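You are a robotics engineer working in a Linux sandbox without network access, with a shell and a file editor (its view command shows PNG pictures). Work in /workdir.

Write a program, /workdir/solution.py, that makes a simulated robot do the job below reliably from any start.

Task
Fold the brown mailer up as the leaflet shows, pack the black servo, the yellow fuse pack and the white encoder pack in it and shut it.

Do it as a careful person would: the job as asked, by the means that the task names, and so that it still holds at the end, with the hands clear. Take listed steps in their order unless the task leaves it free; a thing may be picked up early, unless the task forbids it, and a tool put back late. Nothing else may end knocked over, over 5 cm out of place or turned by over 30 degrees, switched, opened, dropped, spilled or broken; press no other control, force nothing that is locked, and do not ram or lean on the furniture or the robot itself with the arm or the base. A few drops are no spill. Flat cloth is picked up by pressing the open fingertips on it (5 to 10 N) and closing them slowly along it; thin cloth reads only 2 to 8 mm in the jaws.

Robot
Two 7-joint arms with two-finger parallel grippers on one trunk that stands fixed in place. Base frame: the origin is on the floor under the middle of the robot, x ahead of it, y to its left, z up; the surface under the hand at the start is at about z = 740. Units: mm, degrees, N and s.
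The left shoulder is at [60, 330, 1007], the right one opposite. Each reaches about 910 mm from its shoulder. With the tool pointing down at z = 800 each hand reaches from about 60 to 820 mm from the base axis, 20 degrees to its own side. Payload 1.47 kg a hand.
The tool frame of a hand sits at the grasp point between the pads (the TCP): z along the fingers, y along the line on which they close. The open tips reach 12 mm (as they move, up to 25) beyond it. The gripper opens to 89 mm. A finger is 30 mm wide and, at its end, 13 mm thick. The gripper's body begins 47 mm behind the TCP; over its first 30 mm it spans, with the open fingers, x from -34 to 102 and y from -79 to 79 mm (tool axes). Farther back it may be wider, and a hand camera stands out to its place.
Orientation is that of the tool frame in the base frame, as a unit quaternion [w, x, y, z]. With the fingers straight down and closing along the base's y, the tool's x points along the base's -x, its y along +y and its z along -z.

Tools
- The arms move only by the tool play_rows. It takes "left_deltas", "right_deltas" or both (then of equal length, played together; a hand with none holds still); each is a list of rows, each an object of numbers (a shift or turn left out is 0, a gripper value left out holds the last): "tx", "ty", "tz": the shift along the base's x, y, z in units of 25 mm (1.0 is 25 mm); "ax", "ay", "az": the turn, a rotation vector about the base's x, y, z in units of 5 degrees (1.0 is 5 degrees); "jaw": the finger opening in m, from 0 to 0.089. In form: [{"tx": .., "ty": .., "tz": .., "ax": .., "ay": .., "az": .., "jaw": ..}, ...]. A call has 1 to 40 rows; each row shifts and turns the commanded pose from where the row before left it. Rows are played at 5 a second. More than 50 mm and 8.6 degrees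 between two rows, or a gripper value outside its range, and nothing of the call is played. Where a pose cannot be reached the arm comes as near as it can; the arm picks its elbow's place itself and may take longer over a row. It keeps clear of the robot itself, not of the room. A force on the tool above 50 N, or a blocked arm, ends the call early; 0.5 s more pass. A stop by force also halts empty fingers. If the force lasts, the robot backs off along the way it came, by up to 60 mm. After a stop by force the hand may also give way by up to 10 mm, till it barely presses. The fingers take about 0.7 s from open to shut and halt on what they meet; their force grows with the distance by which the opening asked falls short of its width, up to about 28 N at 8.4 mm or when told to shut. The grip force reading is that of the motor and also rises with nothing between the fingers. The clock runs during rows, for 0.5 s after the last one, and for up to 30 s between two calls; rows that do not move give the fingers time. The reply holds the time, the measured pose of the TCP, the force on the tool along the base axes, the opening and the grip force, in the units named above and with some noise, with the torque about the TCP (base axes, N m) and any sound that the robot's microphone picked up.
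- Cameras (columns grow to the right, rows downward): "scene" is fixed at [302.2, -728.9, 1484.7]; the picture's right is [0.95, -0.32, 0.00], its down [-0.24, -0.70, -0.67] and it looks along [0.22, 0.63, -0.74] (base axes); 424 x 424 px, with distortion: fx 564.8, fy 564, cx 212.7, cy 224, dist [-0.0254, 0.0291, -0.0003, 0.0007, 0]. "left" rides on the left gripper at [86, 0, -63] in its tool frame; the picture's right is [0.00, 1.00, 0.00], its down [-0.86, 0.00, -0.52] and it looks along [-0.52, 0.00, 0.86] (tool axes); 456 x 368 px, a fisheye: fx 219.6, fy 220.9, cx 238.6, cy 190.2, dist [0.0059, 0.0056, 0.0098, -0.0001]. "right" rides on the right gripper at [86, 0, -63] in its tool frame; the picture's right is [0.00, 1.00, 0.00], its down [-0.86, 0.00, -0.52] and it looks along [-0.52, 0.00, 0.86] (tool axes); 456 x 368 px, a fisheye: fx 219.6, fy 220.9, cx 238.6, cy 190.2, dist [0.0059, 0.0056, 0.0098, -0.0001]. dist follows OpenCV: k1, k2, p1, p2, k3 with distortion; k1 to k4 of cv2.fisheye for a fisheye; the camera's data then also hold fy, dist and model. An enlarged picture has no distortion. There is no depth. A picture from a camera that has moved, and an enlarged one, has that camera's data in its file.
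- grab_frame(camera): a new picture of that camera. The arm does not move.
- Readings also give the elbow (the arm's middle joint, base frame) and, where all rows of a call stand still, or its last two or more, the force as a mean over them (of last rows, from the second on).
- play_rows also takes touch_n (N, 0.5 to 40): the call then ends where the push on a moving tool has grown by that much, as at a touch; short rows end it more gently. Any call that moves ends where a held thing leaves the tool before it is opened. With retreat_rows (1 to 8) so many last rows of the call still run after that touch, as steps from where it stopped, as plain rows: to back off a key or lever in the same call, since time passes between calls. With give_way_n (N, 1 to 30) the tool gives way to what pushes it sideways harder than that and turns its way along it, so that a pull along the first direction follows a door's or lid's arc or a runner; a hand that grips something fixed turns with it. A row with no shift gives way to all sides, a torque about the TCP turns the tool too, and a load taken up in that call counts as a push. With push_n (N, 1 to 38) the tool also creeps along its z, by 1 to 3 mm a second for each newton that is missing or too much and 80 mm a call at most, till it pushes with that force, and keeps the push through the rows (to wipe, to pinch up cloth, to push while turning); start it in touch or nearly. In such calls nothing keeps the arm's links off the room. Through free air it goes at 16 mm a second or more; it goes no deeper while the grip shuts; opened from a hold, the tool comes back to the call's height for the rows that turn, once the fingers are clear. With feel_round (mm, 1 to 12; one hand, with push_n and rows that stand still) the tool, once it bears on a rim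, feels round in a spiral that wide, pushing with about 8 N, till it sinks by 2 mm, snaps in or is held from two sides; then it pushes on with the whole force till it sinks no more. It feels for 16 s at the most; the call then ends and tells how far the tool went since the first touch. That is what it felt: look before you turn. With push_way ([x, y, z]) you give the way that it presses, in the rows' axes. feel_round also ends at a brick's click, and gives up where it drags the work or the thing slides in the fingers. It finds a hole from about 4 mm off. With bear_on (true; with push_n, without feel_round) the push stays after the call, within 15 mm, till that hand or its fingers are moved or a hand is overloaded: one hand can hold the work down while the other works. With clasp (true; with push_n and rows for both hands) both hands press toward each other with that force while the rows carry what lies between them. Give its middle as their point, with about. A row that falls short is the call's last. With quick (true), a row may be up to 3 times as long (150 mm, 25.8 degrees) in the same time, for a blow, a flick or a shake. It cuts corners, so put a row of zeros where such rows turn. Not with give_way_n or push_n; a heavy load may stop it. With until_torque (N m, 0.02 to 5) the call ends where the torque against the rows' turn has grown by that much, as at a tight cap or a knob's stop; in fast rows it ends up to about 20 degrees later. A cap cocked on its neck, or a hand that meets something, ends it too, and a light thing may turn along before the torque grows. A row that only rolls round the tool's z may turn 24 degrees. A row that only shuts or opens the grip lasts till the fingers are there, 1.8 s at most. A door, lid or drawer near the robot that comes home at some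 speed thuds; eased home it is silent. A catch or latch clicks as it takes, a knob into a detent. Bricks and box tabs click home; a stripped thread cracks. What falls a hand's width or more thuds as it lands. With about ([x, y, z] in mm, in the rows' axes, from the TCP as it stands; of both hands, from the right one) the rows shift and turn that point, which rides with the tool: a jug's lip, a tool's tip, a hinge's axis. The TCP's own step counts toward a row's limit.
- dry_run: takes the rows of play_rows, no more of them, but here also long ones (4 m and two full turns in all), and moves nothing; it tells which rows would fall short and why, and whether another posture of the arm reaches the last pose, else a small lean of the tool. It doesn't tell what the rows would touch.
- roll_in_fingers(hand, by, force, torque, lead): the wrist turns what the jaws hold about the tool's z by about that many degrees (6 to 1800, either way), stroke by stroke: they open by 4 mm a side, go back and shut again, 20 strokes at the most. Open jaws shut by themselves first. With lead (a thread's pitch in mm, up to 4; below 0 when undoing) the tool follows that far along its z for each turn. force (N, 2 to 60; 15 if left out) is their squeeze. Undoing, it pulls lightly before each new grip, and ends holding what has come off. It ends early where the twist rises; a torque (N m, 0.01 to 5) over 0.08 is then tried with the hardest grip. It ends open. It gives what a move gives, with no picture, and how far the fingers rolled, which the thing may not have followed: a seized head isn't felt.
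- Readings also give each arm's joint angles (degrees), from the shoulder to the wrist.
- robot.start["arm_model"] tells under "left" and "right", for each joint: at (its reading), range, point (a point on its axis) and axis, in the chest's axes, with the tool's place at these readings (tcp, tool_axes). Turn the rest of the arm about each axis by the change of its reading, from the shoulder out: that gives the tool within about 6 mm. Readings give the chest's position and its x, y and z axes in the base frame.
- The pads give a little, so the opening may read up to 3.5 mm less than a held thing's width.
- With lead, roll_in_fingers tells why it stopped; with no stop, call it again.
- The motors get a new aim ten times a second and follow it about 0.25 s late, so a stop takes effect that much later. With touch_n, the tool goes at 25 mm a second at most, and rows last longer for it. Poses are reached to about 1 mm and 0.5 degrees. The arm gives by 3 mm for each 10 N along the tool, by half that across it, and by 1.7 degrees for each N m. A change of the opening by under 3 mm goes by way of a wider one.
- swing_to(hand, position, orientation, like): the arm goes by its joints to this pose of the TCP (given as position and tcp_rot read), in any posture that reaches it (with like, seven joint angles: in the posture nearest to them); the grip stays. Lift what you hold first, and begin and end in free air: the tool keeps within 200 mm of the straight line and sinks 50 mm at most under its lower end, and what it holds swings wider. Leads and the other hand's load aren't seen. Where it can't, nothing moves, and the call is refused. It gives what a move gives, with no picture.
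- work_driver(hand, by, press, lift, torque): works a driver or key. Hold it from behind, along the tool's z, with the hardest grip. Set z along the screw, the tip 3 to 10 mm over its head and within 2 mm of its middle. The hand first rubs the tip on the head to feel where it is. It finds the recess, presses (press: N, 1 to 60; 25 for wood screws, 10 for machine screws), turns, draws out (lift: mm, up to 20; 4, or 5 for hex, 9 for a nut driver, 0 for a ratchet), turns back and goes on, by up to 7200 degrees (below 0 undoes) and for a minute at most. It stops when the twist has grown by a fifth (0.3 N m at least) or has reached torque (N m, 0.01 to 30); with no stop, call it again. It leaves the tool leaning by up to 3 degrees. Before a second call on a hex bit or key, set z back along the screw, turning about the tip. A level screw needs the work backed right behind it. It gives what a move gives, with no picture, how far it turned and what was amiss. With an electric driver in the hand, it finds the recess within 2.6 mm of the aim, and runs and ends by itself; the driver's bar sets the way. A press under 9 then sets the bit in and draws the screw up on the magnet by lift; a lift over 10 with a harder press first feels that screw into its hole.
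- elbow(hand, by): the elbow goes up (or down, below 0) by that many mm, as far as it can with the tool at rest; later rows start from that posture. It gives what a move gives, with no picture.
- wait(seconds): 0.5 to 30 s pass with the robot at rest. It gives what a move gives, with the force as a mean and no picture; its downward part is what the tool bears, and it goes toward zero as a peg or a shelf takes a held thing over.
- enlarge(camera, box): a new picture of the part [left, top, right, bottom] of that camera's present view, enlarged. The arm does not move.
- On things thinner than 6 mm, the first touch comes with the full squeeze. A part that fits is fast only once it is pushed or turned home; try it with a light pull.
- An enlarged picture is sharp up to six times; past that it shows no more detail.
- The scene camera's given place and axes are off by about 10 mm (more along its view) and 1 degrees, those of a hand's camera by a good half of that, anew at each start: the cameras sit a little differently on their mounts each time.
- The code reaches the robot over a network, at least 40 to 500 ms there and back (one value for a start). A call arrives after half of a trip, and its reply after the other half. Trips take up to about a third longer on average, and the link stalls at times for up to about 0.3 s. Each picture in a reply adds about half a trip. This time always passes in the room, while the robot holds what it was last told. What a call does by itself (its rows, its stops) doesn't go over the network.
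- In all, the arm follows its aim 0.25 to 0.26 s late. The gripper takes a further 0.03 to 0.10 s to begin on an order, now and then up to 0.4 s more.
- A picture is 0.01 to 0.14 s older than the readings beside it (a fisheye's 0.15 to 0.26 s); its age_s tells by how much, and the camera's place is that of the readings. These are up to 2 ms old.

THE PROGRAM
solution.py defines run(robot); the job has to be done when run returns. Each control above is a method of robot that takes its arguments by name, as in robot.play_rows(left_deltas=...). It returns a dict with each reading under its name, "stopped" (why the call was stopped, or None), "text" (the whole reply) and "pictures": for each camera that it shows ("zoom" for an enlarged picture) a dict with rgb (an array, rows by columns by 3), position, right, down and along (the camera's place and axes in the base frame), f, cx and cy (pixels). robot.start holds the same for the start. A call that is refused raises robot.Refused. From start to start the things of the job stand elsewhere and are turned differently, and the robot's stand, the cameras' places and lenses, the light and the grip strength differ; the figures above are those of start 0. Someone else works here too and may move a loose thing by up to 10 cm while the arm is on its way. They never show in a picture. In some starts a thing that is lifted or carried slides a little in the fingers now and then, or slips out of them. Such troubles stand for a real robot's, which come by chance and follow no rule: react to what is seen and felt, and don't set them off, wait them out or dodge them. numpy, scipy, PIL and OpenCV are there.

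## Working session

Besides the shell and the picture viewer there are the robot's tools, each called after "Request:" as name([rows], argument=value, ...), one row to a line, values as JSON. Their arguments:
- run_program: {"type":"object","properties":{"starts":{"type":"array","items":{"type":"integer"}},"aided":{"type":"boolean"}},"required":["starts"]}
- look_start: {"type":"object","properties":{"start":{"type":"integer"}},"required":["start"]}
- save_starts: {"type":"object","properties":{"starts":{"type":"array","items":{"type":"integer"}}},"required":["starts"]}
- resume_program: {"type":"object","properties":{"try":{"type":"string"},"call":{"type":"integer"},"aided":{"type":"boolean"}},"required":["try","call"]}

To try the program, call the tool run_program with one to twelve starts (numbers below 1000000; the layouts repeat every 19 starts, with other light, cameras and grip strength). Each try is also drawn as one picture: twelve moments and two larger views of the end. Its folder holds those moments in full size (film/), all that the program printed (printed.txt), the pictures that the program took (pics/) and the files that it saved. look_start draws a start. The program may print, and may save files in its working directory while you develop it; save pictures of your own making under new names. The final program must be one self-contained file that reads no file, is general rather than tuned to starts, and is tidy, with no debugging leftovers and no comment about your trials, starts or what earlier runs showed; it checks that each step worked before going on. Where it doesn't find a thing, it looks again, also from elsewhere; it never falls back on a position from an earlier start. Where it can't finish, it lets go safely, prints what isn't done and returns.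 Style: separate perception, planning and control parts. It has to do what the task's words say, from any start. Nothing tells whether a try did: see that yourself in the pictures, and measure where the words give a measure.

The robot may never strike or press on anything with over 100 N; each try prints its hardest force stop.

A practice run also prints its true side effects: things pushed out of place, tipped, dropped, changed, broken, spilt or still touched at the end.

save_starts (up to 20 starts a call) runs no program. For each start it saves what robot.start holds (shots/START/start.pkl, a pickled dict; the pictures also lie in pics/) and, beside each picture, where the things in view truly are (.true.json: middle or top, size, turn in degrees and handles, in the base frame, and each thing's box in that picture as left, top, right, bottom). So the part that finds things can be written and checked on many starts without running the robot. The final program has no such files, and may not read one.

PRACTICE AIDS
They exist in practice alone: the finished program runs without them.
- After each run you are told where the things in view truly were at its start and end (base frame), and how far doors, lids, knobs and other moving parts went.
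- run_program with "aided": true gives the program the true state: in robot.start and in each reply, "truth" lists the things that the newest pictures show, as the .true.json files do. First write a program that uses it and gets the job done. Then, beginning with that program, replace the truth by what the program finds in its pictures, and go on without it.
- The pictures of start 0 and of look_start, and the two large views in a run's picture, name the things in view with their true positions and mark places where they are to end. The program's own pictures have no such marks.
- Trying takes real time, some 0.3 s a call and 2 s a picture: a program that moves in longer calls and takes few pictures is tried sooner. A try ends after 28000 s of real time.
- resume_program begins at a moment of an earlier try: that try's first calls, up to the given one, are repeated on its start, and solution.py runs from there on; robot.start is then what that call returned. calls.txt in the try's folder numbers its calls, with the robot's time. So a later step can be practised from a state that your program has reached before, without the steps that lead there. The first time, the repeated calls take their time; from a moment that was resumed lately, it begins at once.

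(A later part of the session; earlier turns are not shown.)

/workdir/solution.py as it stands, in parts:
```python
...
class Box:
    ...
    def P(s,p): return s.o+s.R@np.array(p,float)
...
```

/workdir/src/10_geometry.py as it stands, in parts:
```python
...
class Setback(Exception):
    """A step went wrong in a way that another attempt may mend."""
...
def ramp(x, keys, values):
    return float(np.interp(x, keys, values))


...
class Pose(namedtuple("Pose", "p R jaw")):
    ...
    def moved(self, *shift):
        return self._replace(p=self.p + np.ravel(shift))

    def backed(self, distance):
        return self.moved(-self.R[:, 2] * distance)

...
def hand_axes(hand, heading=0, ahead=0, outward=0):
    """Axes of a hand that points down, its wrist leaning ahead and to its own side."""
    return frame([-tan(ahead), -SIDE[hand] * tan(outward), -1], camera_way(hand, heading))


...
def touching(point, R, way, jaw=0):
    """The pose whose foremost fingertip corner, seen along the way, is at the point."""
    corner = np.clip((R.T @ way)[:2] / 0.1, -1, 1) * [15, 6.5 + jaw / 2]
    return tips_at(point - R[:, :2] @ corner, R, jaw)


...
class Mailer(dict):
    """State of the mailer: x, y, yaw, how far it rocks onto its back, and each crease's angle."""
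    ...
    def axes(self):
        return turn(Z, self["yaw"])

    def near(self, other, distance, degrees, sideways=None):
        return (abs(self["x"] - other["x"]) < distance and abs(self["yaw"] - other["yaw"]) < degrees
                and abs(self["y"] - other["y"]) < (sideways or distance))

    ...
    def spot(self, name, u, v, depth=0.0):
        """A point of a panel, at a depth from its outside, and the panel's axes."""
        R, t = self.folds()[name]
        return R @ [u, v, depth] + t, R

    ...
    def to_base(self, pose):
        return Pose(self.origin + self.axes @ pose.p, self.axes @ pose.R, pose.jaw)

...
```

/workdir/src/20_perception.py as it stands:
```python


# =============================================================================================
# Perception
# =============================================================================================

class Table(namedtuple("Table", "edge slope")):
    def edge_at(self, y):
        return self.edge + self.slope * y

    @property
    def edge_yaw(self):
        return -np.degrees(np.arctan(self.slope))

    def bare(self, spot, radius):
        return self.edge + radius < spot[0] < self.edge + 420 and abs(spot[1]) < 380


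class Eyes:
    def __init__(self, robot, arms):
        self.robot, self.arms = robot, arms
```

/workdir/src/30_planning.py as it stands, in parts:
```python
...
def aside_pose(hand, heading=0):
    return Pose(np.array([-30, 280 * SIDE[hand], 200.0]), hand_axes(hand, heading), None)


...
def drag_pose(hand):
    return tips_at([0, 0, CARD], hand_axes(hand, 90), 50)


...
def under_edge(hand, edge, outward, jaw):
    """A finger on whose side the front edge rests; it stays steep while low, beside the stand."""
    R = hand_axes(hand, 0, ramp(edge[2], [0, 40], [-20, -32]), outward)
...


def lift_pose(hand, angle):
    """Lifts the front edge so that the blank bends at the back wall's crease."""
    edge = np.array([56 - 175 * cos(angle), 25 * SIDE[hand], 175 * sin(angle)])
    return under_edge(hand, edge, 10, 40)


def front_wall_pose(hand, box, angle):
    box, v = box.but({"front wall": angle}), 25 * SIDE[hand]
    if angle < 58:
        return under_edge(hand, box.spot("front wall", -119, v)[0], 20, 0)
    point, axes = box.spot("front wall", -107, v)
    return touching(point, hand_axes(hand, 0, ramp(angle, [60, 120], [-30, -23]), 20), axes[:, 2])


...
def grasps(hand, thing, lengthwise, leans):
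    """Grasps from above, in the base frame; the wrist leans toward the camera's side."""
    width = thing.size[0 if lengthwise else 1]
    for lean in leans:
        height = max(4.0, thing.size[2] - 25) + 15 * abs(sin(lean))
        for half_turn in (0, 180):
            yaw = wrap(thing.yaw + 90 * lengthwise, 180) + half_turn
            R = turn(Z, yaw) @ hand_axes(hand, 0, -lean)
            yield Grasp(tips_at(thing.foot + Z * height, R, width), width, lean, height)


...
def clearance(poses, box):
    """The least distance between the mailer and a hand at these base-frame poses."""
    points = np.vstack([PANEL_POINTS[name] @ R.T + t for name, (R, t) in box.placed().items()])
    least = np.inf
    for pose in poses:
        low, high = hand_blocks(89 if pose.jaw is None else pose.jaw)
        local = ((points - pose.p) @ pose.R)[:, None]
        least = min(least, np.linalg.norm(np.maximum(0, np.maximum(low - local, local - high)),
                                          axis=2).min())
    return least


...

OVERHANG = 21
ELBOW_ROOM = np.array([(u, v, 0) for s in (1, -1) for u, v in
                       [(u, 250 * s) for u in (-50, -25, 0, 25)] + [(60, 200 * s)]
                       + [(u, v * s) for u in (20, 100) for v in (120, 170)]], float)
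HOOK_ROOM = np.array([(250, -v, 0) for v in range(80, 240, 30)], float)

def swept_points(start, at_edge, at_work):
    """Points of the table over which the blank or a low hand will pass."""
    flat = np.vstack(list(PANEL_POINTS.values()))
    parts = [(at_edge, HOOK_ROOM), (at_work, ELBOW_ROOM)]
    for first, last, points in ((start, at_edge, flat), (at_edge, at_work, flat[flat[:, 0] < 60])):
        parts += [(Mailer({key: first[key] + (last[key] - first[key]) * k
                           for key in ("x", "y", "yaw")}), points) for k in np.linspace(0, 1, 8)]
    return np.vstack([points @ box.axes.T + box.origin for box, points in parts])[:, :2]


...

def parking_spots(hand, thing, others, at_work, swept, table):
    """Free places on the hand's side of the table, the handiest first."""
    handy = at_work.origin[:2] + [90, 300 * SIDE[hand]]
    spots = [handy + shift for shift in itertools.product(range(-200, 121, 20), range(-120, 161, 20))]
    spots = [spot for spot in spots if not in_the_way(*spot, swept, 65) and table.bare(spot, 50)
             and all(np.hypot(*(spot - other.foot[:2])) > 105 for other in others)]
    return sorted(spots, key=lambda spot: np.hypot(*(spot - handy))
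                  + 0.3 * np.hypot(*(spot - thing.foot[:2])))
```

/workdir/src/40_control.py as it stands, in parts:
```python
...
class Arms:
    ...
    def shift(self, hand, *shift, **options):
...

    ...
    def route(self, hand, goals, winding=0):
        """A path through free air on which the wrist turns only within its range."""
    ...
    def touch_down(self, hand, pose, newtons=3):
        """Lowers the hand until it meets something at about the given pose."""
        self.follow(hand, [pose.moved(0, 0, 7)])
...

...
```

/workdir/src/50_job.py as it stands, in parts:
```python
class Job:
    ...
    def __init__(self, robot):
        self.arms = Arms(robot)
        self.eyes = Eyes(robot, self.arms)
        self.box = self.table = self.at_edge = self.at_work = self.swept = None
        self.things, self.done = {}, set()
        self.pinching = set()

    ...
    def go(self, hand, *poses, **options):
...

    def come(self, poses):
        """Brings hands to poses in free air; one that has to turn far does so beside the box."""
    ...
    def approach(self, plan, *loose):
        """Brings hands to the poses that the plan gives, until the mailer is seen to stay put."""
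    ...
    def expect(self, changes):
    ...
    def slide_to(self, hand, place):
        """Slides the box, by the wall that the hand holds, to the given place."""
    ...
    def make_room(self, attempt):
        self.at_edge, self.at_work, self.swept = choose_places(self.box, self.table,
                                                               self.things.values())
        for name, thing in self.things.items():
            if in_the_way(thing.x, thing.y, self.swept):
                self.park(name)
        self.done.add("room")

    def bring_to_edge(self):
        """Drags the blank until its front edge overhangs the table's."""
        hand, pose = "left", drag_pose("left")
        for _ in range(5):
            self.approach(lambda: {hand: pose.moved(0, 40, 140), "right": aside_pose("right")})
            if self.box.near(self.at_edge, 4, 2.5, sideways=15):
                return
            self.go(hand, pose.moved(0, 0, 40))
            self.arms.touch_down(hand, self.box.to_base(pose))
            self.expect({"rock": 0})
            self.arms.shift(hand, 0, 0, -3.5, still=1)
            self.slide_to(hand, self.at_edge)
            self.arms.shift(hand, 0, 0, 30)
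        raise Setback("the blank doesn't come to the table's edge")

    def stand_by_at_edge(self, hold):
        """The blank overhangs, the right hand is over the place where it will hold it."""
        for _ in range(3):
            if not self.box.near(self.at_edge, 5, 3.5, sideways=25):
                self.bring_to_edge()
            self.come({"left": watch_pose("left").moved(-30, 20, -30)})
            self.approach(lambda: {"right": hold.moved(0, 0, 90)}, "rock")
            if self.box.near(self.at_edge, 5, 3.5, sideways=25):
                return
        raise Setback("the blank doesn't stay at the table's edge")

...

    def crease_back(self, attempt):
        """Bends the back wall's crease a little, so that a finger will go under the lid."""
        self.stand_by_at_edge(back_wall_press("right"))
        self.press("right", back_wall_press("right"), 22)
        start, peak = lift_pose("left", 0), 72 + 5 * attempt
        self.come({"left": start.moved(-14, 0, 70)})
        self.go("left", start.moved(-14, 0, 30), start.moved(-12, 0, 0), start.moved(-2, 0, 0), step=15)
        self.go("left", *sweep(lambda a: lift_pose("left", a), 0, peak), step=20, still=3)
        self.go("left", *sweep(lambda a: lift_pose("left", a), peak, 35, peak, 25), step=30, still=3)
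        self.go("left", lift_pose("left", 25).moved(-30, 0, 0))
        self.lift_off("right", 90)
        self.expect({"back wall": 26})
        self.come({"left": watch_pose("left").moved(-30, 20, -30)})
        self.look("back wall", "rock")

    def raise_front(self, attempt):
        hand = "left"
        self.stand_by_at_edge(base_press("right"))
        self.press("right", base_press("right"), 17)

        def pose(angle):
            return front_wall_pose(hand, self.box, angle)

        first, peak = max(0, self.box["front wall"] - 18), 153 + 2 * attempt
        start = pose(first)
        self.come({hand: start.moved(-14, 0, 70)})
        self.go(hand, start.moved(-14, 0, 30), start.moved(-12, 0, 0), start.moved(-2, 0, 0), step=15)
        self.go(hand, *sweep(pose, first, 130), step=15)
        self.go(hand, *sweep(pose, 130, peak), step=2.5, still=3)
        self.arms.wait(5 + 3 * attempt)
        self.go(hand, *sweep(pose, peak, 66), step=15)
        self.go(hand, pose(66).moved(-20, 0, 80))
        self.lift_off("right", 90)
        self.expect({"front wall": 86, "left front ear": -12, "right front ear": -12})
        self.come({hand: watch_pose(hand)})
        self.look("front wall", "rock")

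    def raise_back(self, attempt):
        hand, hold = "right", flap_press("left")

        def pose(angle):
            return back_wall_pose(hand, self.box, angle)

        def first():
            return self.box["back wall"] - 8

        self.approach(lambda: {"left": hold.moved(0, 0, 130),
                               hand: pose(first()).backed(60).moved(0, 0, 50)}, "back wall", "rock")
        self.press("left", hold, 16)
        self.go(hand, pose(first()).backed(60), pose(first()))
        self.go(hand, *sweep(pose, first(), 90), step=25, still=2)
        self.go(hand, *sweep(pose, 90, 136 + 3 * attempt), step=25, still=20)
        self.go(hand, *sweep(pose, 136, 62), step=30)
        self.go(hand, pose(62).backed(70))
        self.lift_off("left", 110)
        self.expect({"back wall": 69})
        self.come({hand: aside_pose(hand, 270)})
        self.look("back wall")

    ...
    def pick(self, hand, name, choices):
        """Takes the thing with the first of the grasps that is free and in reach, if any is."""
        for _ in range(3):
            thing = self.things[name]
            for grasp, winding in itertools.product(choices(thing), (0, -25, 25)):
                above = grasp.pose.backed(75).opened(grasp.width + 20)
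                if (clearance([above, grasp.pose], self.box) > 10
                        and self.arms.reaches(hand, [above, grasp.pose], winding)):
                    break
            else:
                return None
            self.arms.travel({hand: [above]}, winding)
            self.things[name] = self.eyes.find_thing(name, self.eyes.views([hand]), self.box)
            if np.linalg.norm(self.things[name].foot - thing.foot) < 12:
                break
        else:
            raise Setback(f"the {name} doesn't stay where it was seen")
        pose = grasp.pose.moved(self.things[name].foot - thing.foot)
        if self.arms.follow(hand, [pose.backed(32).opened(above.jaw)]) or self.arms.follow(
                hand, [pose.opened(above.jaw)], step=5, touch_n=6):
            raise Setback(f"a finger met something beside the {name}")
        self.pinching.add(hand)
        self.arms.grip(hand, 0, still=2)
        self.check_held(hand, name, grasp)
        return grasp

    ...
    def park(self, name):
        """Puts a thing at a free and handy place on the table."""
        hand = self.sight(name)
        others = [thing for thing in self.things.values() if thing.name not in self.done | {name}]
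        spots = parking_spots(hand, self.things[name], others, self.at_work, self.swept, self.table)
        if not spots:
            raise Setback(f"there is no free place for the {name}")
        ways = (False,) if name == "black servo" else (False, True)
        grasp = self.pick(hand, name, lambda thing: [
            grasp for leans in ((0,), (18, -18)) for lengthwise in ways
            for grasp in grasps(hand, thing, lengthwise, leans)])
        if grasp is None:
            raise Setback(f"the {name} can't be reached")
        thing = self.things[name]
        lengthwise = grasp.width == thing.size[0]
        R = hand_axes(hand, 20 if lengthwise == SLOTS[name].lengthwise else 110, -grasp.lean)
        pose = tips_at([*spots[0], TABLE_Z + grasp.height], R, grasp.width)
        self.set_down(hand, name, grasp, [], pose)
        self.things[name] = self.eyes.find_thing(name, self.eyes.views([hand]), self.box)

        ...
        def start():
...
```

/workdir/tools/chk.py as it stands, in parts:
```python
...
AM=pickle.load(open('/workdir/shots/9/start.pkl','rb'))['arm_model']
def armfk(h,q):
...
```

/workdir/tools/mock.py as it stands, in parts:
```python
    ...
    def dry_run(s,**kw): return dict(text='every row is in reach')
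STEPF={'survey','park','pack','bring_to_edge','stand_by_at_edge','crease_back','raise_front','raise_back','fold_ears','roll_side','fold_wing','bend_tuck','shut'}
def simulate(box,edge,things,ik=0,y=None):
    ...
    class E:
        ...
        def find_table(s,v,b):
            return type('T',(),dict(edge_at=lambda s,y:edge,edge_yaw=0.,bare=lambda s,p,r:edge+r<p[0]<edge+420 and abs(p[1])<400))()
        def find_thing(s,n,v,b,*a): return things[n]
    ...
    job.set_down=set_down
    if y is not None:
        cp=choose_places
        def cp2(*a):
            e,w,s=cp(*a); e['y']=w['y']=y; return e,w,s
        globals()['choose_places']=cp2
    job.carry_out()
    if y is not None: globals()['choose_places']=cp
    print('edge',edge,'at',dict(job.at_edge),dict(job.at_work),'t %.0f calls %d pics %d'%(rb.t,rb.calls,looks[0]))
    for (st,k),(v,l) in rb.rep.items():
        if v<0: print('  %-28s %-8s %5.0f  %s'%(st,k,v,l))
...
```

```bash
cd /workdir && python3 - <<'E'
p='/workdir/src/50_job.py'; s=open(p).read()
s=s.replace('''        self.come({"left": start.moved(-14, 0, 70)})
        self.go("left", start.moved(-14, 0, 30), start.moved(-12, 0, 0), start.moved(-2, 0, 0), step=15)
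''','''        self.slip_under("left", start)
''').replace('''        start = pose(first)
        self.come({hand: start.moved(-14, 0, 70)})
        self.go(hand, start.moved(-14, 0, 30), start.moved(-12, 0, 0), start.moved(-2, 0, 0), step=15)
''','''        self.slip_under(hand, pose(first))
''').replace('''    def crease_back(self, attempt):''','''    def slip_under(self, hand, pose):
        self.come({hand: pose.moved(-5, 0, 0).backed(60)})
        self.go(hand, pose.moved(-5, 0, 0), pose.moved(-1, 0, 0), step=15)

    def crease_back(self, attempt):''')
open(p,'w').write(s)
E
(OMP_NUM_THREADS=1 python3 tools/mock.py 4 0:-60 0:60 9:0 > tmp/m1.txt &  OMP_NUM_THREADS=1 python3 tools/mock.py 4 7:-60 7:60 13:0 > tmp/m2.txt; wait); cut -c1-130 tmp/m1.txt tmp/m2.txt | grep -v "put \|folded"
```

```text
== layout 0
edge 228 at {'x': 326, 'y': -60.0, 'yaw': 0.0} {'x': 443.0, 'y': -60.0, 'yaw': 0} t 550 calls 245 pics 87
  make room for the blank      r q4       -19  grasp = self.pick(hand, name, lambda thing: [
  crease the back wall         r q4        -0  self.approach(lambda: {"right": hold.moved(0, 0, 90)}, "rock")
  crease the back wall         l beam     -12  self.slip_under("left", start)
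  raise the front wall         hands      -16  self.go(hand, *sweep(pose, 130, peak), step=2.5, still=3)
  raise the front wall         l beam     -11  self.slip_under(hand, pose(first))
  raise the front wall         l q7       -11  self.go(hand, *sweep(pose, first, 130), step=15)
  raise the front wall         l q4      -107  self.go(hand, *sweep(pose, first, 130), step=15)
  raise the back wall          r q4       -14  self.go(hand, *sweep(pose, 90, 136 + 3 * attempt), step=25, still=20)
  raise the back wall          l q4        -5  self.lift_off("left", 110)
  fold the right ears in       r q7        -7  self.go(hand, *sweep(pose, 165, 70), step=15)
  fold the right ears in       r q4        -9  self.go(hand, start, step=18)
  fold the right ears in       l q4        -3  self.pinch(holder, front_pinch(holder, self.box), 40)
  fold the right lid wing in   r q4        -2  self.go(hand, *sweep(pose, max(0, self.box[name] - 15), 165), step=12,
  shut the lid                 r box      -11  self.approach(lambda: {hand: shutting_poses(hand, self.box)[0][0].move
== layout 0
edge 228 at {'x': 326, 'y': 60.0, 'yaw': 0.0} {'x': 443.0, 'y': 60.0, 'yaw': 0} t 553 calls 245 pics 87
  make room for the blank      r q4       -19  grasp = self.pick(hand, name, lambda thing: [
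  crease the back wall         l q4       -91  self.go("left", *sweep(lambda a: lift_pose("left", a), 0, peak), step=
  crease the back wall         l beam     -12  self.slip_under("left", start)
  raise the front wall         hands      -16  self.go(hand, *sweep(pose, 130, peak), step=2.5, still=3)
  raise the front wall         l beam     -11  self.slip_under(hand, pose(first))
  raise the front wall         l q7        -6  self.go(hand, *sweep(pose, peak, 66), step=15)
  raise the front wall         l q4       -85  self.go(hand, *sweep(pose, peak, 66), step=15)
  raise the back wall          r q4        -5  self.go(hand, *sweep(pose, 90, 136 + 3 * attempt), step=25, still=20)
  raise the back wall          l q4       -10  self.press("left", hold, 16)
  fold the right ears in       r q4        -6  self.come({hand: aside_pose(hand, 90)})
  fold the right ears in       l q4       -18  self.pinch(holder, front_pinch(holder, self.box), 40)
  fold the left ears in        l q7        -5  self.go(hand, *sweep(pose, first, 168 if end == "back" else 165), step
  fold the left ears in        l q4        -9  self.go(hand, start, step=18)
  pack the yellow fuse pack    l q4        -3  hand = self.sight(name)
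  pack the white encoder pack  l q4        -1  hand = self.sight(name)
  fold the left lid wing in    l q4        -2  self.go(hand, *sweep(pose, 165, 70), step=15)
  bend the tuck flap           r q6        -0  self.go(hand, *sweep(pose, 102, 48), step=15, still=1)
  bend the tuck flap           l q4        -2  self.come({holder: aside_pose(holder)})
  shut the lid                 r box      -11  self.approach(lambda: {hand: shutting_poses(hand, self.box)[0][0].move
== layout 9
edge 378 at {'x': 476, 'y': 0.0, 'yaw': 0.0} {'x': 470.0, 'y': 0.0, 'yaw': 0} t 477 calls 210 pics 78
  raise the front wall         hands      -16  self.go(hand, *sweep(pose, 130, peak), step=2.5, still=3)
  raise the front wall         l q7        -8  self.go(hand, *sweep(pose, first, 130), step=15)
  fold the right ears in       r reach     -3  self.go(hand, *sweep(pose, first, 168 if end == "back" else 165), step
  fold the right ears in       r q7        -5  self.go(hand, *sweep(pose, first, 168 if end == "back" else 165), step
  fold the left ears in        l reach     -3  self.go(hand, *sweep(pose, first, 168 if end == "back" else 165), step
  fold the left ears in        l q7        -6  self.go(hand, *sweep(pose, first, 168 if end == "back" else 165), step
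  pack the yellow fuse pack    l q7       -10  self.set_down(hand, name, grasp, way, pose)
  shut the lid                 r box      -11  self.approach(lambda: {hand: shutting_poses(hand, self.box)[0][0].move
== layout 7
edge 428 at {'x': 526, 'y': -60.0, 'yaw': 0.0} {'x': 508.0, 'y': -60.0, 'yaw': 0} t 502 calls 221 pics 81
  raise the front wall         hands      -16  self.go(hand, *sweep(pose, 130, peak), step=2.5, still=3)
  raise the front wall         l q7       -10  self.go(hand, *sweep(pose, first, 130), step=15)
  fold the right ears in       r q7        -3  self.go(hand, *sweep(pose, first, 168 if end == "back" else 165), step
  fold the left ears in        l q7        -3  self.go(hand, *sweep(pose, first, 168 if end == "back" else 165), step
  bend the tuck flap           r q7        -0  self.release(hand, 60)
  shut the lid                 r box      -11  self.approach(lambda: {hand: shutting_poses(hand, self.box)[0][0].move
== layout 7
edge 428 at {'x': 526, 'y': 60.0, 'yaw': 0.0} {'x': 508.0, 'y': 60.0, 'yaw': 0} t 514 calls 222 pics 81
  raise the front wall         hands      -16  self.go(hand, *sweep(pose, 130, peak), step=2.5, still=3)
  raise the front wall         l q7        -6  self.go(hand, *sweep(pose, peak, 66), step=15)
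  raise the front wall         l q4        -4  self.slip_under(hand, pose(first))
  fold the left ears in        l q7       -11  self.go(hand, *sweep(pose, first, 168 if end == "back" else 165), step
  pack the yellow fuse pack    l box       -5  grasp = self.pick(hand, name, lambda thing: grasps(
  shut the lid                 r box      -11  self.approach(lambda: {hand: shutting_poses(hand, self.box)[0][0].move
  shut the lid                 r q4        -2  self.go(hand, bend[0])
== layout 13
edge 278 at {'x': 376, 'y': 0.0, 'yaw': 0.0} {'x': 470.0, 'y': 0.0, 'yaw': 0} t 481 calls 212 pics 78
  crease the back wall         l q7       -10  self.slip_under("left", start)
  crease the back wall         l q4        -7  self.come({"left": watch_pose("left").moved(-30, 20, -30)})
  crease the back wall         l beam      -1  self.slip_under("left", start)
  raise the front wall         hands      -16  self.go(hand, *sweep(pose, 130, peak), step=2.5, still=3)
  raise the front wall         l beam      -3  self.slip_under(hand, pose(first))
  raise the front wall         l q7       -11  self.go(hand, *sweep(pose, 130, peak), step=2.5, still=3)
  raise the front wall         l q4       -95  self.slip_under(hand, pose(first))
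  raise the back wall          r q4        -1  self.go(hand, *sweep(pose, 90, 136 + 3 * attempt), step=25, still=20)
  fold the right ears in       r q7        -8  self.go(hand, *sweep(pose, first, 168 if end == "back" else 165), step
  fold the right ears in       l q4        -4  self.pinch(holder, front_pinch(holder, self.box), 40)
  fold the left ears in        l q7        -8  self.go(hand, *sweep(pose, first, 168 if end == "back" else 165), step
  pack the yellow fuse pack    l q4        -0  grasp = self.pick(hand, name, lambda thing: grasps(
  shut the lid                 r box      -11  self.approach(lambda: {hand: shutting_poses(hand, self.box)[0][0].move
```

```bash
cd /workdir && cat > tmp/g.py <<'E'
exec(open('/workdir/tools/chk.py').read())
q=np.array(AM['left']['at'],float)
a,Q,pts=armfk('left',q); print(a,pts)
for q4 in (90,120,140,150,160,165,170,175,180):
    q[3]=q4; a,Q,pts=armfk('left',q); print(q4,np.linalg.norm(pts[5]-pts[1]).round(),np.linalg.norm(pts[5]-a).round())
E
python3 tmp/g.py
```

```text
[445.4 125.7 989.5] [[  60.   330.  1007. ]
 [  60.   330.  1007. ]
 [  31.6  354.1 1297.6]
 [  77.4  329.3 1304.2]
 [ 379.1  162.9 1236.3]
 [ 379.1  162.9 1236.3]
 [ 445.4  125.7 1139.3]]
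90 542.0 258.0
120 431.0 258.0
140 342.0 258.0
150 293.0 258.0
160 242.0 258.0
165 217.0 258.0
170 191.0 258.0
175 165.0 258.0
180 139.0 258.0
```

```bash
cd /workdir && python3 - <<'E'
p='/workdir/src/30_planning.py'; s=open(p).read()
a=s.index('def swept_points'); b=s.index('def parking_spots')
s=s[:a]+'''def on_table(box, points):
    return (points @ box.axes.T + box.origin)[:, :2]


def swept_points(start, at_edge, at_back, at_work):
    """Points of the table over which the blank or a low hand will pass."""
    swept = [on_table(at_back, HOOK_ROOM), on_table(at_work, ELBOW_ROOM)]
    for first, last, points in ((start, at_edge, FLAT), (at_edge, at_back, FLAT),
                                (at_back, at_work, FLAT[FLAT[:, 0] < 60])):
        swept += [on_table(Mailer({key: first[key] + (last[key] - first[key]) * k
                                   for key in ("x", "y", "yaw")}), points)
                  for k in np.linspace(0, 1, 8)]
    return np.vstack(swept)


def in_the_way(x, y, swept, margin=48):
    return np.hypot(*(swept - [x, y]).T).min() < margin


Places = namedtuple("Places", "at_edge at_back at_work swept")


def choose_places(start, table, things):
    """Where the front wall is raised, where the back wall, and where the box is finished."""
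    plans = []
    for y_edge, y in itertools.product(range(-100, 41, 20), range(-40, 41, 20)):
        edge, far = table.edge_at(y_edge), table.far
        if y_edge > ramp(edge, [230, 380], [-70, 45]) or y_edge < ramp(edge, [280, 380], [-100, -40]):
            continue
        at_edge = Mailer(x=edge + 119 - OVERHANG, y=y_edge, yaw=table.edge_yaw)
        at_work = Mailer(x=max(min(HANDY_X, far - 230), edge + 80), y=y, yaw=0)
        at_back = at_work.but({"x": max(min(at_work["x"], far - 305), at_edge["x"])})
        swept = swept_points(start, at_edge, at_back, at_work)
        blocking = sum(in_the_way(thing.x, thing.y, swept) for thing in things)
        plans.append((blocking * 100 + abs(y + 10) + abs(y - y_edge) / 2, len(plans),
                      Places(at_edge, at_back, at_work, swept)))
    return min(plans)[2]


'''+s[b:]
s=s.replace("OVERHANG = 21\n","OVERHANG = 21\nHANDY_X = 470\nFLAT = np.vstack(list(PANEL_POINTS.values()))\n")
s=s.replace("def parking_spots(hand, thing, others, at_work, swept, table):","def parking_spots(hand, thing, others, places, table):").replace("handy = at_work.origin","handy = places.at_work.origin").replace("in_the_way(*spot, swept, 65)","in_the_way(*spot, places.swept, 65)")
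s=s.replace("return under_edge(hand, edge, 10, 40)","return under_edge(hand, edge, ramp(angle, [0, 70], [0, 10]), 40)")
s=s.replace('''    if angle < 58:
        return under_edge(hand, box.spot("front wall", -119, v)[0], 20, 0)''','''    outward = ramp(angle, [0, 110], [5, 20])
    if angle < 58:
        return under_edge(hand, box.spot("front wall", -119, v)[0], outward, 0)''').replace('''    return touching(point, hand_axes(hand, 0, ramp(angle, [60, 120], [-30, -23]), 20), axes[:, 2])''','''    R = hand_axes(hand, 0, ramp(angle, [60, 120], [-30, -23]), outward)
    return touching(point, R, axes[:, 2])''')
open(p,'w').write(s)
p='/workdir/src/50_job.py'; s=open(p).read()
s=s.replace("self.box = self.table = self.at_edge = self.at_work = self.swept = None","self.box = self.table = self.places = None")
s=s.replace('''        self.at_edge, self.at_work, self.swept = choose_places(self.box, self.table,
                                                               self.things.values())''','''        self.places = choose_places(self.box, self.table, self.things.values())''')
a=s.index('    def bring_to_edge'); b=s.index('    def stand_by_at_edge')
s=s[:a]+'''    def drag_to(self, place, pose, *tolerances):
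        """The left hand presses on the blank and drags it, until it is seen at the place."""
        for _ in range(5):
            self.approach(lambda: {"left": pose.moved(0, 0, 140), "right": aside_pose("right", 180)},
                          "rock")
            if self.box.near(place, *tolerances):
                return
            self.go("left", pose.moved(0, 0, 40))
            self.arms.touch_down("left", self.box.to_base(pose))
            self.expect({"rock": 0})
            self.arms.shift("left", 0, 0, -3.5, still=1)
            self.slide_to("left", place)
            self.arms.shift("left", 0, 0, 30)
        raise Setback("the blank doesn't follow the hand")

'''+s[b:]
s=s.replace("self.bring_to_edge()",'self.drag_to(self.at_edge, drag_pose("left"), 4, 2.5, 15)')
s=s.replace('''        self.approach(lambda: {"left": hold.moved(0, 0, 130),''','''        if not self.box.near(self.places.at_back, 25, 8):
            self.drag_to(self.places.at_back, hold, 25, 8)
        self.approach(lambda: {"left": hold.moved(0, 0, 130),''')
s=s.replace("others, self.at_work, self.swept, self.table","others, self.places, self.table")
for k in ('at_edge','at_work','swept'): s=s.replace('self.'+k,'self.places.'+k)
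open(p,'w').write(s)
p='/workdir/src/20_perception.py'; s=open(p).read()
s=s.replace('''    def bare(''','''    @property
    def far(self):
        return self.edge + 485

    def bare(''')
open(p,'w').write(s)
p='/workdir/tools/mock.py'; s=open(p).read()
s=s.replace("edge_yaw=0.,","edge_yaw=0.,far=edge+485,").replace("'bring_to_edge'","'drag_to'").replace("e,w,s=cp(*a); e['y']=w['y']=y; return e,w,s","P=cp(*a); P.at_back['y']=P.at_work['y']=y; return P").replace("dict(job.at_edge),dict(job.at_work)","[(round(p['x']),p['y']) for p in job.places[:3]]")
open(p,'w').write(s)
E
cat > tools/mk.sh <<'E'
cd /workdir
case "$1" in
 truth) cat src/*.py tools/devhook.py tools/truthhook.py;;
 dev) cat src/*.py tools/devhook.py tools/eyehook.py;;
 *) cat src/*.py;;
esac > solution.py
[ -n "$2" ] && cat $2 >> solution.py
python3 -c "import ast;ast.parse(open('solution.py').read())"
E
(OMP_NUM_THREADS=1 python3 tools/mock.py 4 0 > tmp/m1.txt &  OMP_NUM_THREADS=1 python3 tools/mock.py 4 13 > tmp/m2.txt; wait); cut -c1-130 tmp/m1.txt tmp/m2.txt | grep -v "folded"; python3 tools/mock.py 0 $(seq 0 18) | grep -v "folded\|hands  *-16\|shut the lid  *r box\|l beam" | cut -c1-130; sh tools/mk.sh truth
```

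```text
== layout 0
   put black servo [560. 280. 768.]
   put yellow fuse pack [460. 320. 768.]
   put white encoder pack [ 560. -340.  766.]
edge 228 at [(326, -80), (408, -20), (470, -20)] t 562 calls 253 pics 91
  make room for the blank      r q4       -19  grasp = self.pick(hand, name, lambda thing: [
  crease the back wall         l beam     -11  self.slip_under("left", start)
  raise the front wall         hands      -16  self.go(hand, *sweep(pose, 130, peak), step=2.5, still=3)
  raise the front wall         l beam     -10  self.slip_under(hand, pose(first))
  raise the front wall         l q7        -4  self.go(hand, *sweep(pose, 130, peak), step=2.5, still=3)
  raise the back wall          l q4        -4  self.go("left", pose.moved(0, 0, 40))
  fold the right ears in       r reach     -1  self.go(hand, *sweep(pose, first, 168 if end == "back" else 165), step
  fold the right ears in       r q7        -7  self.go(hand, *sweep(pose, first, 168 if end == "back" else 165), step
  fold the right ears in       r q4        -1  self.go(hand, start.moved(0, 55 * s, 45) if end == "back" else start.m
  shut the lid                 r box      -11  self.approach(lambda: {hand: shutting_poses(hand, self.box)[0][0].move
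== layout 13
edge 278 at [(376, -40), (458, -20), (470, -20)] t 490 calls 218 pics 82
  raise the front wall         hands      -16  self.go(hand, *sweep(pose, 130, peak), step=2.5, still=3)
  raise the front wall         l q7        -4  self.go(hand, *sweep(pose, first, 130), step=15)
  fold the right ears in       r q4        -3  self.go(hand, start.moved(0, 55 * s, 45) if end == "back" else start.m
  fold the left ears in        l q7        -5  self.go(hand, *sweep(pose, first, 168 if end == "back" else 165), step
  pack the yellow fuse pack    l q4        -0  grasp = self.pick(hand, name, lambda thing: grasps(
  shut the lid                 r box      -11  self.approach(lambda: {hand: shutting_poses(hand, self.box)[0][0].move
== layout 0
   put black servo [560. 280. 768.]
   put yellow fuse pack [460. 320. 768.]
   put white encoder pack [ 560. -340.  766.]
edge 228 at [(326, -80), (408, -20), (470, -20)] t 562 calls 253 pics 91
== layout 1
edge 378 at [(476, 40), (476, 40), (470, 40)] t 494 calls 212 pics 78
  pack the yellow fuse pack    l box       -2  grasp = self.pick(hand, name, lambda thing: grasps(
== layout 2
edge 278 at [(376, -40), (458, 0), (470, 0)] t 516 calls 220 pics 82
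  crease the back wall         hands       -1  self.approach(lambda: {"left": pose.moved(0, 0, 140), "right": aside_p
== layout 3
   put black servo [640. 260. 768.]
edge 278 at [(376, -40), (458, -40), (470, -40)] t 517 calls 229 pics 85
== layout 4
edge 378 at [(476, -20), (476, -20), (470, -20)] t 479 calls 210 pics 78
== layout 5
Setback while trying to make room for the blank: the black servo can't be reached
Setback while trying to make room for the blank: the black servo can't be reached
Setback while trying to make room for the blank: the black servo can't be reached
Stopped: couldn't make room for the blank. Not done: make room for the blank; crease the back wall; raise the front wall; raise th
edge 330 at [(428, -20), (470, -20), (470, -20)] t 36 calls 21 pics 7
== layout 6
   put yellow fuse pack [560. 280. 768.]
edge 378 at [(476, -20), (476, -20), (470, -20)] t 513 calls 222 pics 81
== layout 7
   put black servo [578. 300. 768.]
edge 428 at [(526, -20), (526, -20), (508, -20)] t 501 calls 221 pics 81
  pack the yellow fuse pack    l box      -16  grasp = self.pick(hand, name, lambda thing: grasps(
== layout 8
   put black servo [553. 280. 772.]
edge 378 at [(476, -20), (476, -20), (470, -20)] t 512 calls 221 pics 81
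== layout 9
edge 378 at [(476, -40), (476, -40), (470, -40)] t 476 calls 210 pics 78
== layout 10
   put white encoder pack [ 560. -320.  768.]
edge 278 at [(376, -40), (458, -20), (470, -20)] t 528 calls 230 pics 85
== layout 11
   put black servo [560. 300. 768.]
   put yellow fuse pack [460. 340. 768.]
edge 228 at [(326, -80), (408, 0), (470, 0)] t 575 calls 244 pics 88
== layout 12
   put black servo [560. 300. 768.]
   put yellow fuse pack [640. 220. 768.]
edge 378 at [(476, 0), (476, 0), (470, 0)] t 516 calls 232 pics 84
== layout 13
edge 278 at [(376, -40), (458, -20), (470, -20)] t 490 calls 218 pics 82
== layout 14
   put black servo [560. 280. 768.]
   put yellow fuse pack [460. 320. 768.]
edge 278 at [(376, -40), (458, -20), (470, -20)] t 529 calls 240 pics 88
== layout 15
   put black servo [560. 260. 768.]
edge 378 at [(476, -40), (476, -40), (470, -40)] t 511 calls 222 pics 81
== layout 16
   put black servo [573. 320. 772.]
   put yellow fuse pack [460. 300. 768.]
edge 278 at [(376, -40), (458, -20), (470, -20)] t 554 calls 241 pics 88
== layout 17
   put yellow fuse pack [493. 320. 769.]
edge 378 at [(476, -20), (476, -20), (470, -20)] t 539 calls 223 pics 81
== layout 18
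   put black servo [560. 280. 768.]
   put yellow fuse pack [640. 200. 768.]
edge 330 at [(428, -20), (470, -20), (470, -20)] t 562 calls 241 pics 88
```

```bash
cd /workdir && python3 - <<'E'
p='/workdir/src/30_planning.py'; s=open(p).read()
s=s.replace('''    """The least distance between the mailer and a hand at these base-frame poses."""''','''    """The least distance between the mailer's raised parts and a hand at these base-frame poses."""''')
s=s.replace('''    least = np.inf
''','''    points, least = points[points[:, 2] > TABLE_Z + 5], np.inf
''').replace("axis=2).min())","axis=2).min(initial=least))").replace("least = min(least, np.linalg.norm(np.maximum(0, np.maximum(low - local, local - high)),\n                                          axis=2).min(initial=least))","outside = np.maximum(0, np.maximum(low - local, local - high))\n        least = np.linalg.norm(outside, axis=2).min(initial=least)")
s=s.replace("max(4.0, thing.size[2] - 25)","max(5.0, thing.size[2] - 25)")
open(p,'w').write(s)
p='/workdir/src/50_job.py'; s=open(p).read()
s=s.replace("if (clearance([above, grasp.pose], self.box) > 10","if (clearance(self.arms.route(hand, [above, grasp.pose], winding), self.box) > 10")
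open(p,'w').write(s)
E
python3 tools/mock.py 0 5 7 | cut -c1-130; sh tools/mk.sh truth
```

```text
== layout 5
   put black servo [560. 280. 769.]
   put yellow fuse pack [640. 200. 769.]
The mailer is folded, packed and shut.
edge 330 at [(428, -20), (470, -20), (470, -20)] t 536 calls 240 pics 88
  raise the front wall         hands      -16  self.go(hand, *sweep(pose, 130, peak), step=2.5, still=3)
  shut the lid                 r box      -11  self.approach(lambda: {hand: shutting_poses(hand, self.box)[0][0].move
== layout 7
   put black servo [578. 300. 769.]
The mailer is folded, packed and shut.
edge 428 at [(526, -20), (526, -20), (508, -20)] t 511 calls 222 pics 81
  raise the front wall         hands      -16  self.go(hand, *sweep(pose, 130, peak), step=2.5, still=3)
  shut the lid                 r box      -11  self.approach(lambda: {hand: shutting_poses(hand, self.box)[0][0].move
```

Request:
run_program(starts=[0], aided=true)

```text
start 0: the program ran to its end; ended at 754 s after 445 calls; force stops 0; side effects: none; picture: runs/048_start0/film.png
truly, at the start (base frame, mm): brown mailer middle [356.0, -134.0, 741.0], turned -90.0 degrees; black servo middle [473.0, 146.0, 750.0], turned -175.0 degrees; brown mailer inside top [360.0, -134.0, 743.0], turned -90.0 degrees; yellow fuse pack middle [428.0, 229.0, 748.0], turned -87.0 degrees; white encoder pack middle [274.0, -335.0, 749.0], turned 87.0 degrees; brown mailer right back ear middle [444.0, -243.0, 741.0], turned to 0.0 degrees (shut 90.0, open 0.0); brown mailer right lid wing middle [532.0, -233.0, 741.0], turned to 0.0 degrees (shut 90.0, open 0.0); brown mailer back wall middle [444.0, -133.0, 741.0], turned to -0.0 degrees (shut 90.0, open 0.0); brown mailer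 right outer wall middle [357.0, -254.0, 741.0], turned to -0.0 degrees (shut 90.0, open 0.0); brown mailer right wall top middle [357.0, -289.0, 741.0], turned to 0.0 degrees (shut 90.0, open 0.0); brown mailer lid middle [530.0, -132.0, 741.0], turned to -0.0 degrees (shut 90.0, open 0.0); brown mailer right inner wall middle [358.0, -323.0, 741.0], turned to 0.0 degrees (shut 90.0, open 0.0); brown mailer left inner wall middle [354.0, 55.0, 741.0], turned to 0.0 degrees (shut 90.0, open 0.0); brown mailer left wall top middle [355.0, 21.0, 741.0], turned to 0.0 degrees (shut 90.0, open 0.0); brown mailer tuck flap middle [613.0, -132.0, 741.0], turned to -0.0 degrees (shut 90.0, open 0.0); brown mailer left back ear middle [442.0, -23.0, 741.0], turned to 0.0 degrees (shut 90.0, open 0.0)
truly, at the end (base frame, mm): brown mailer middle [461.0, -19.0, 741.0], turned -90.0 degrees; black servo middle [464.0, -64.0, 753.0], turned -175.0 degrees; brown mailer right wall top middle [461.0, -105.0, 805.0], turned to 82.4 degrees (shut 90.0, open 0.0); brown mailer left wall top middle [462.0, 66.0, 805.0], turned to 84.0 degrees (shut 90.0, open 0.0); brown mailer right front ear middle [426.0, -104.0, 774.0], turned to 89.5 degrees (shut 90.0, open 0.0); brown mailer left front ear middle [427.0, 66.0, 774.0], turned to 89.5 degrees (shut 90.0, open 0.0); brown mailer right lid wing middle [466.0, -96.0, 784.0], turned to 91.1 degrees (shut 90.0, open 0.0); brown mailer left lid wing middle [466.0, 56.0, 784.0], turned to 93.5 degrees (shut 90.0, open 0.0); brown mailer right outer wall middle [461.0, -108.0, 773.0], turned to 89.6 degrees (shut 90.0, open 0.0); brown mailer left outer wall middle [462.0, 69.0, 773.0], turned to 89.5 degrees (shut 90.0, open 0.0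); brown mailer right inner wall middle [461.0, -101.0, 774.0], turned to 96.8 degrees (shut 90.0, open 0.0); brown mailer left inner wall middle [462.0, 62.0, 774.0], turned to 95.3 degrees (shut 90.0, open 0.0); brown mailer lid middle [467.0, -19.0, 807.0], turned to 91.5 degrees (shut 90.0, open 0.0); brown mailer tuck flap middle [410.0, -19.0, 781.0], turned to 86.3 degrees (shut 90.0, open 0.0); brown mailer front wall middle [401.0, -19.0, 772.0], turned to 83.4 degrees (shut 90.0, open 0.0); brown mailer back wall middle [520.0, -19.0, 773.0], turned to 86.0 degrees (shut 90.0, open 0.0)
truly, parts that move: brown mailer right back ear turns from 90 (shut) to 0 (open) degrees: 0 at the start, -0.6 to 161.8 on the way, 89.5 at the end; brown mailer right lid wing turns from 90 (shut) to 0 (open) degrees: 0 at the start, 0 to 164.8 on the way, 91.1 at the end; brown mailer back wall turns from 90 (shut) to 0 (open) degrees: -0 at the start, -0 to 87.5 on the way, 86 at the end; brown mailer right outer wall turns from 90 (shut) to 0 (open) degrees: -0 at the start, -0 to 90.4 on the way, 89.6 at the end; brown mailer right wall top turns from 90 (shut) to 0 (open) degrees: 0 at the start, -0.3 to 98.3 on the way, 82.4 at the end; brown mailer lid turns from 90 (shut) to 0 (open) degrees: -0 at the start, -0.7 to 91.5 on the way, 91.5 at the end; brown mailer right inner wall turns from 90 (shut) to 0 (open) degrees: 0 at the start, -0.3 to 109.4 on the way, 96.8 at the end; brown mailer left inner wall turns from 90 (shut) to 0 (open) degrees: 0 at the start, 0 to 109.5 on the way, 95.3 at the end
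 commanded pose is now the measured one
    black servo [562.0, 282.0, 750.0] -159.0 0 
    black servo [562.0, 282.0, 750.0] -159.0 0 
  v47 t588 (464.1,-18.9,-0.1) bw=86 Rbe=90 Row=90 Rwt=82 Liw=95 fw=86 lid=1 Rfe=90 Lbe=90 Riw=97 Low=90 Lwt=84 Lfe=90
   packed black servo [  2. -38.  13.] 179.0 0
## pack the yellow fuse pack t588
    yellow fuse pack [459.0, 320.0, 748.0] 110.0 0 
    yellow fuse pack [459.0, 320.0, 748.0] 110.0 0 
  v50 t613 (464.6,-19.8,-0.1) bw=86 Rbe=90 Row=90 Rwt=82 Liw=95 fw=86 lid=1 Rfe=90 Lbe=90 Riw=97 Low=90 Lwt=84 Lfe=90
   packed yellow fuse pack [27. 30. 11.] 89.0 0
## pack the white encoder pack t613
    white encoder pack [560.0, -340.0, 749.0] -111.0 0 
    white encoder pack [560.0, -340.0, 749.0] -111.0 0 
  v53 t638 (465.0,-19.5,-0.2) bw=86 Rbe=90 Row=90 Rwt=82 Liw=95 fw=86 lid=1 Rfe=90 Lbe=90 Riw=97 Low=90 Lwt=84 Lfe=90
   packed white encoder pack [-22.  25.  12.] -90.0 0
## fold the left lid wing in t638
  v54 t644 (465.2,-19.5,-0.2) bw=86 Rbe=90 Row=90 Rwt=82 Liw=95 fw=86 lid=1 Rfe=90 Lbe=90 Riw=97 r=-1 Low=90 Lwt=84 Lfe=90
  v55 t649 (465.6,-19.4,-0.4) bw=87 Rbe=90 Row=90 Rwt=82 Liw=95 fw=86 Rfe=90 Lbe=90 Riw=97 Low=90 Lwt=84 Lfe=90
  v56 t666 (465.6,-18.9,-0.2) bw=87 Rbe=90 Row=90 Rwt=82 Liw=95 fw=86 Rfe=90 Lbe=90 Riw=97 Low=90 Lwt=85 Lfe=90 Llidg=94
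## fold the right lid wing in t666
  v57 t669 (465.7,-18.9,-0.3) bw=87 Rbe=90 Row=90 Rwt=82 Liw=95 fw=86 Rfe=90 Lbe=90 Riw=97 Low=90 Lwt=85 Lfe=90 Llidg=94
  v58 t673 (464.2,-19.0,-0.0) bw=87 Rbe=90 Row=90 Rwt=82 Liw=95 fw=86 Rfe=90 Lbe=90 Riw=97 Low=90 Lwt=85 Lfe=90 Llidg=94
  v59 t692 (464.0,-18.8,-0.3) bw=87 Rbe=90 Row=90 Rwt=82 Liw=95 fw=86 Rfe=90 Rlidg=94 Lbe=90 Riw=97 Low=90 Lwt=85 Lfe=90 Llidg=94
## bend the tuck flap t692
  v60 t698 (464.0,-18.9,0.0) bw=87 Rbe=90 Row=90 Rwt=82 Liw=95 fw=86 Rfe=90 Rlidg=94 Lbe=90 Riw=97 Low=90 Lwt=85 Lfe=90 Llidg=94
  v61 t703 (465.1,-20.0,0.1) bw=87 Rbe=90 Row=90 Rwt=82 Liw=96 fw=86 Rfe=90 Rlidg=94 Lbe=90 Riw=97 Low=90 Lwt=85 Lfe=90 Llidg=94
  v62 t723 (464.7,-20.0,-0.1) bw=83 Rbe=90 Row=90 Rwt=82 Liw=96 fw=86 lid=1 Rfe=90 Rlidg=91 Lbe=90 Riw=97 Low=90 Lwt=84 Lfe=90 Llidg=94 tuck=48
## shut the lid t723
  v63 t726 (464.8,-20.0,-0.0) bw=83 Rbe=90 Row=90 Rwt=82 Liw=95 fw=86 lid=1 Rfe=90 Rlidg=91 Lbe=90 Riw=97 Low=90 Lwt=84 Lfe=90 Llidg=94 tuck=48
  v64 t754 (460.9,-19.2,-0.2) bw=83 Rbe=90 Row=90 Rwt=82 Liw=95 fw=86 lid=94 Rfe=90 Rlidg=91 Lbe=90 Riw=97 Low=90 Lwt=84 Lfe=90 Llidg=94 tuck=88
The mailer is folded, packed and shut.
```

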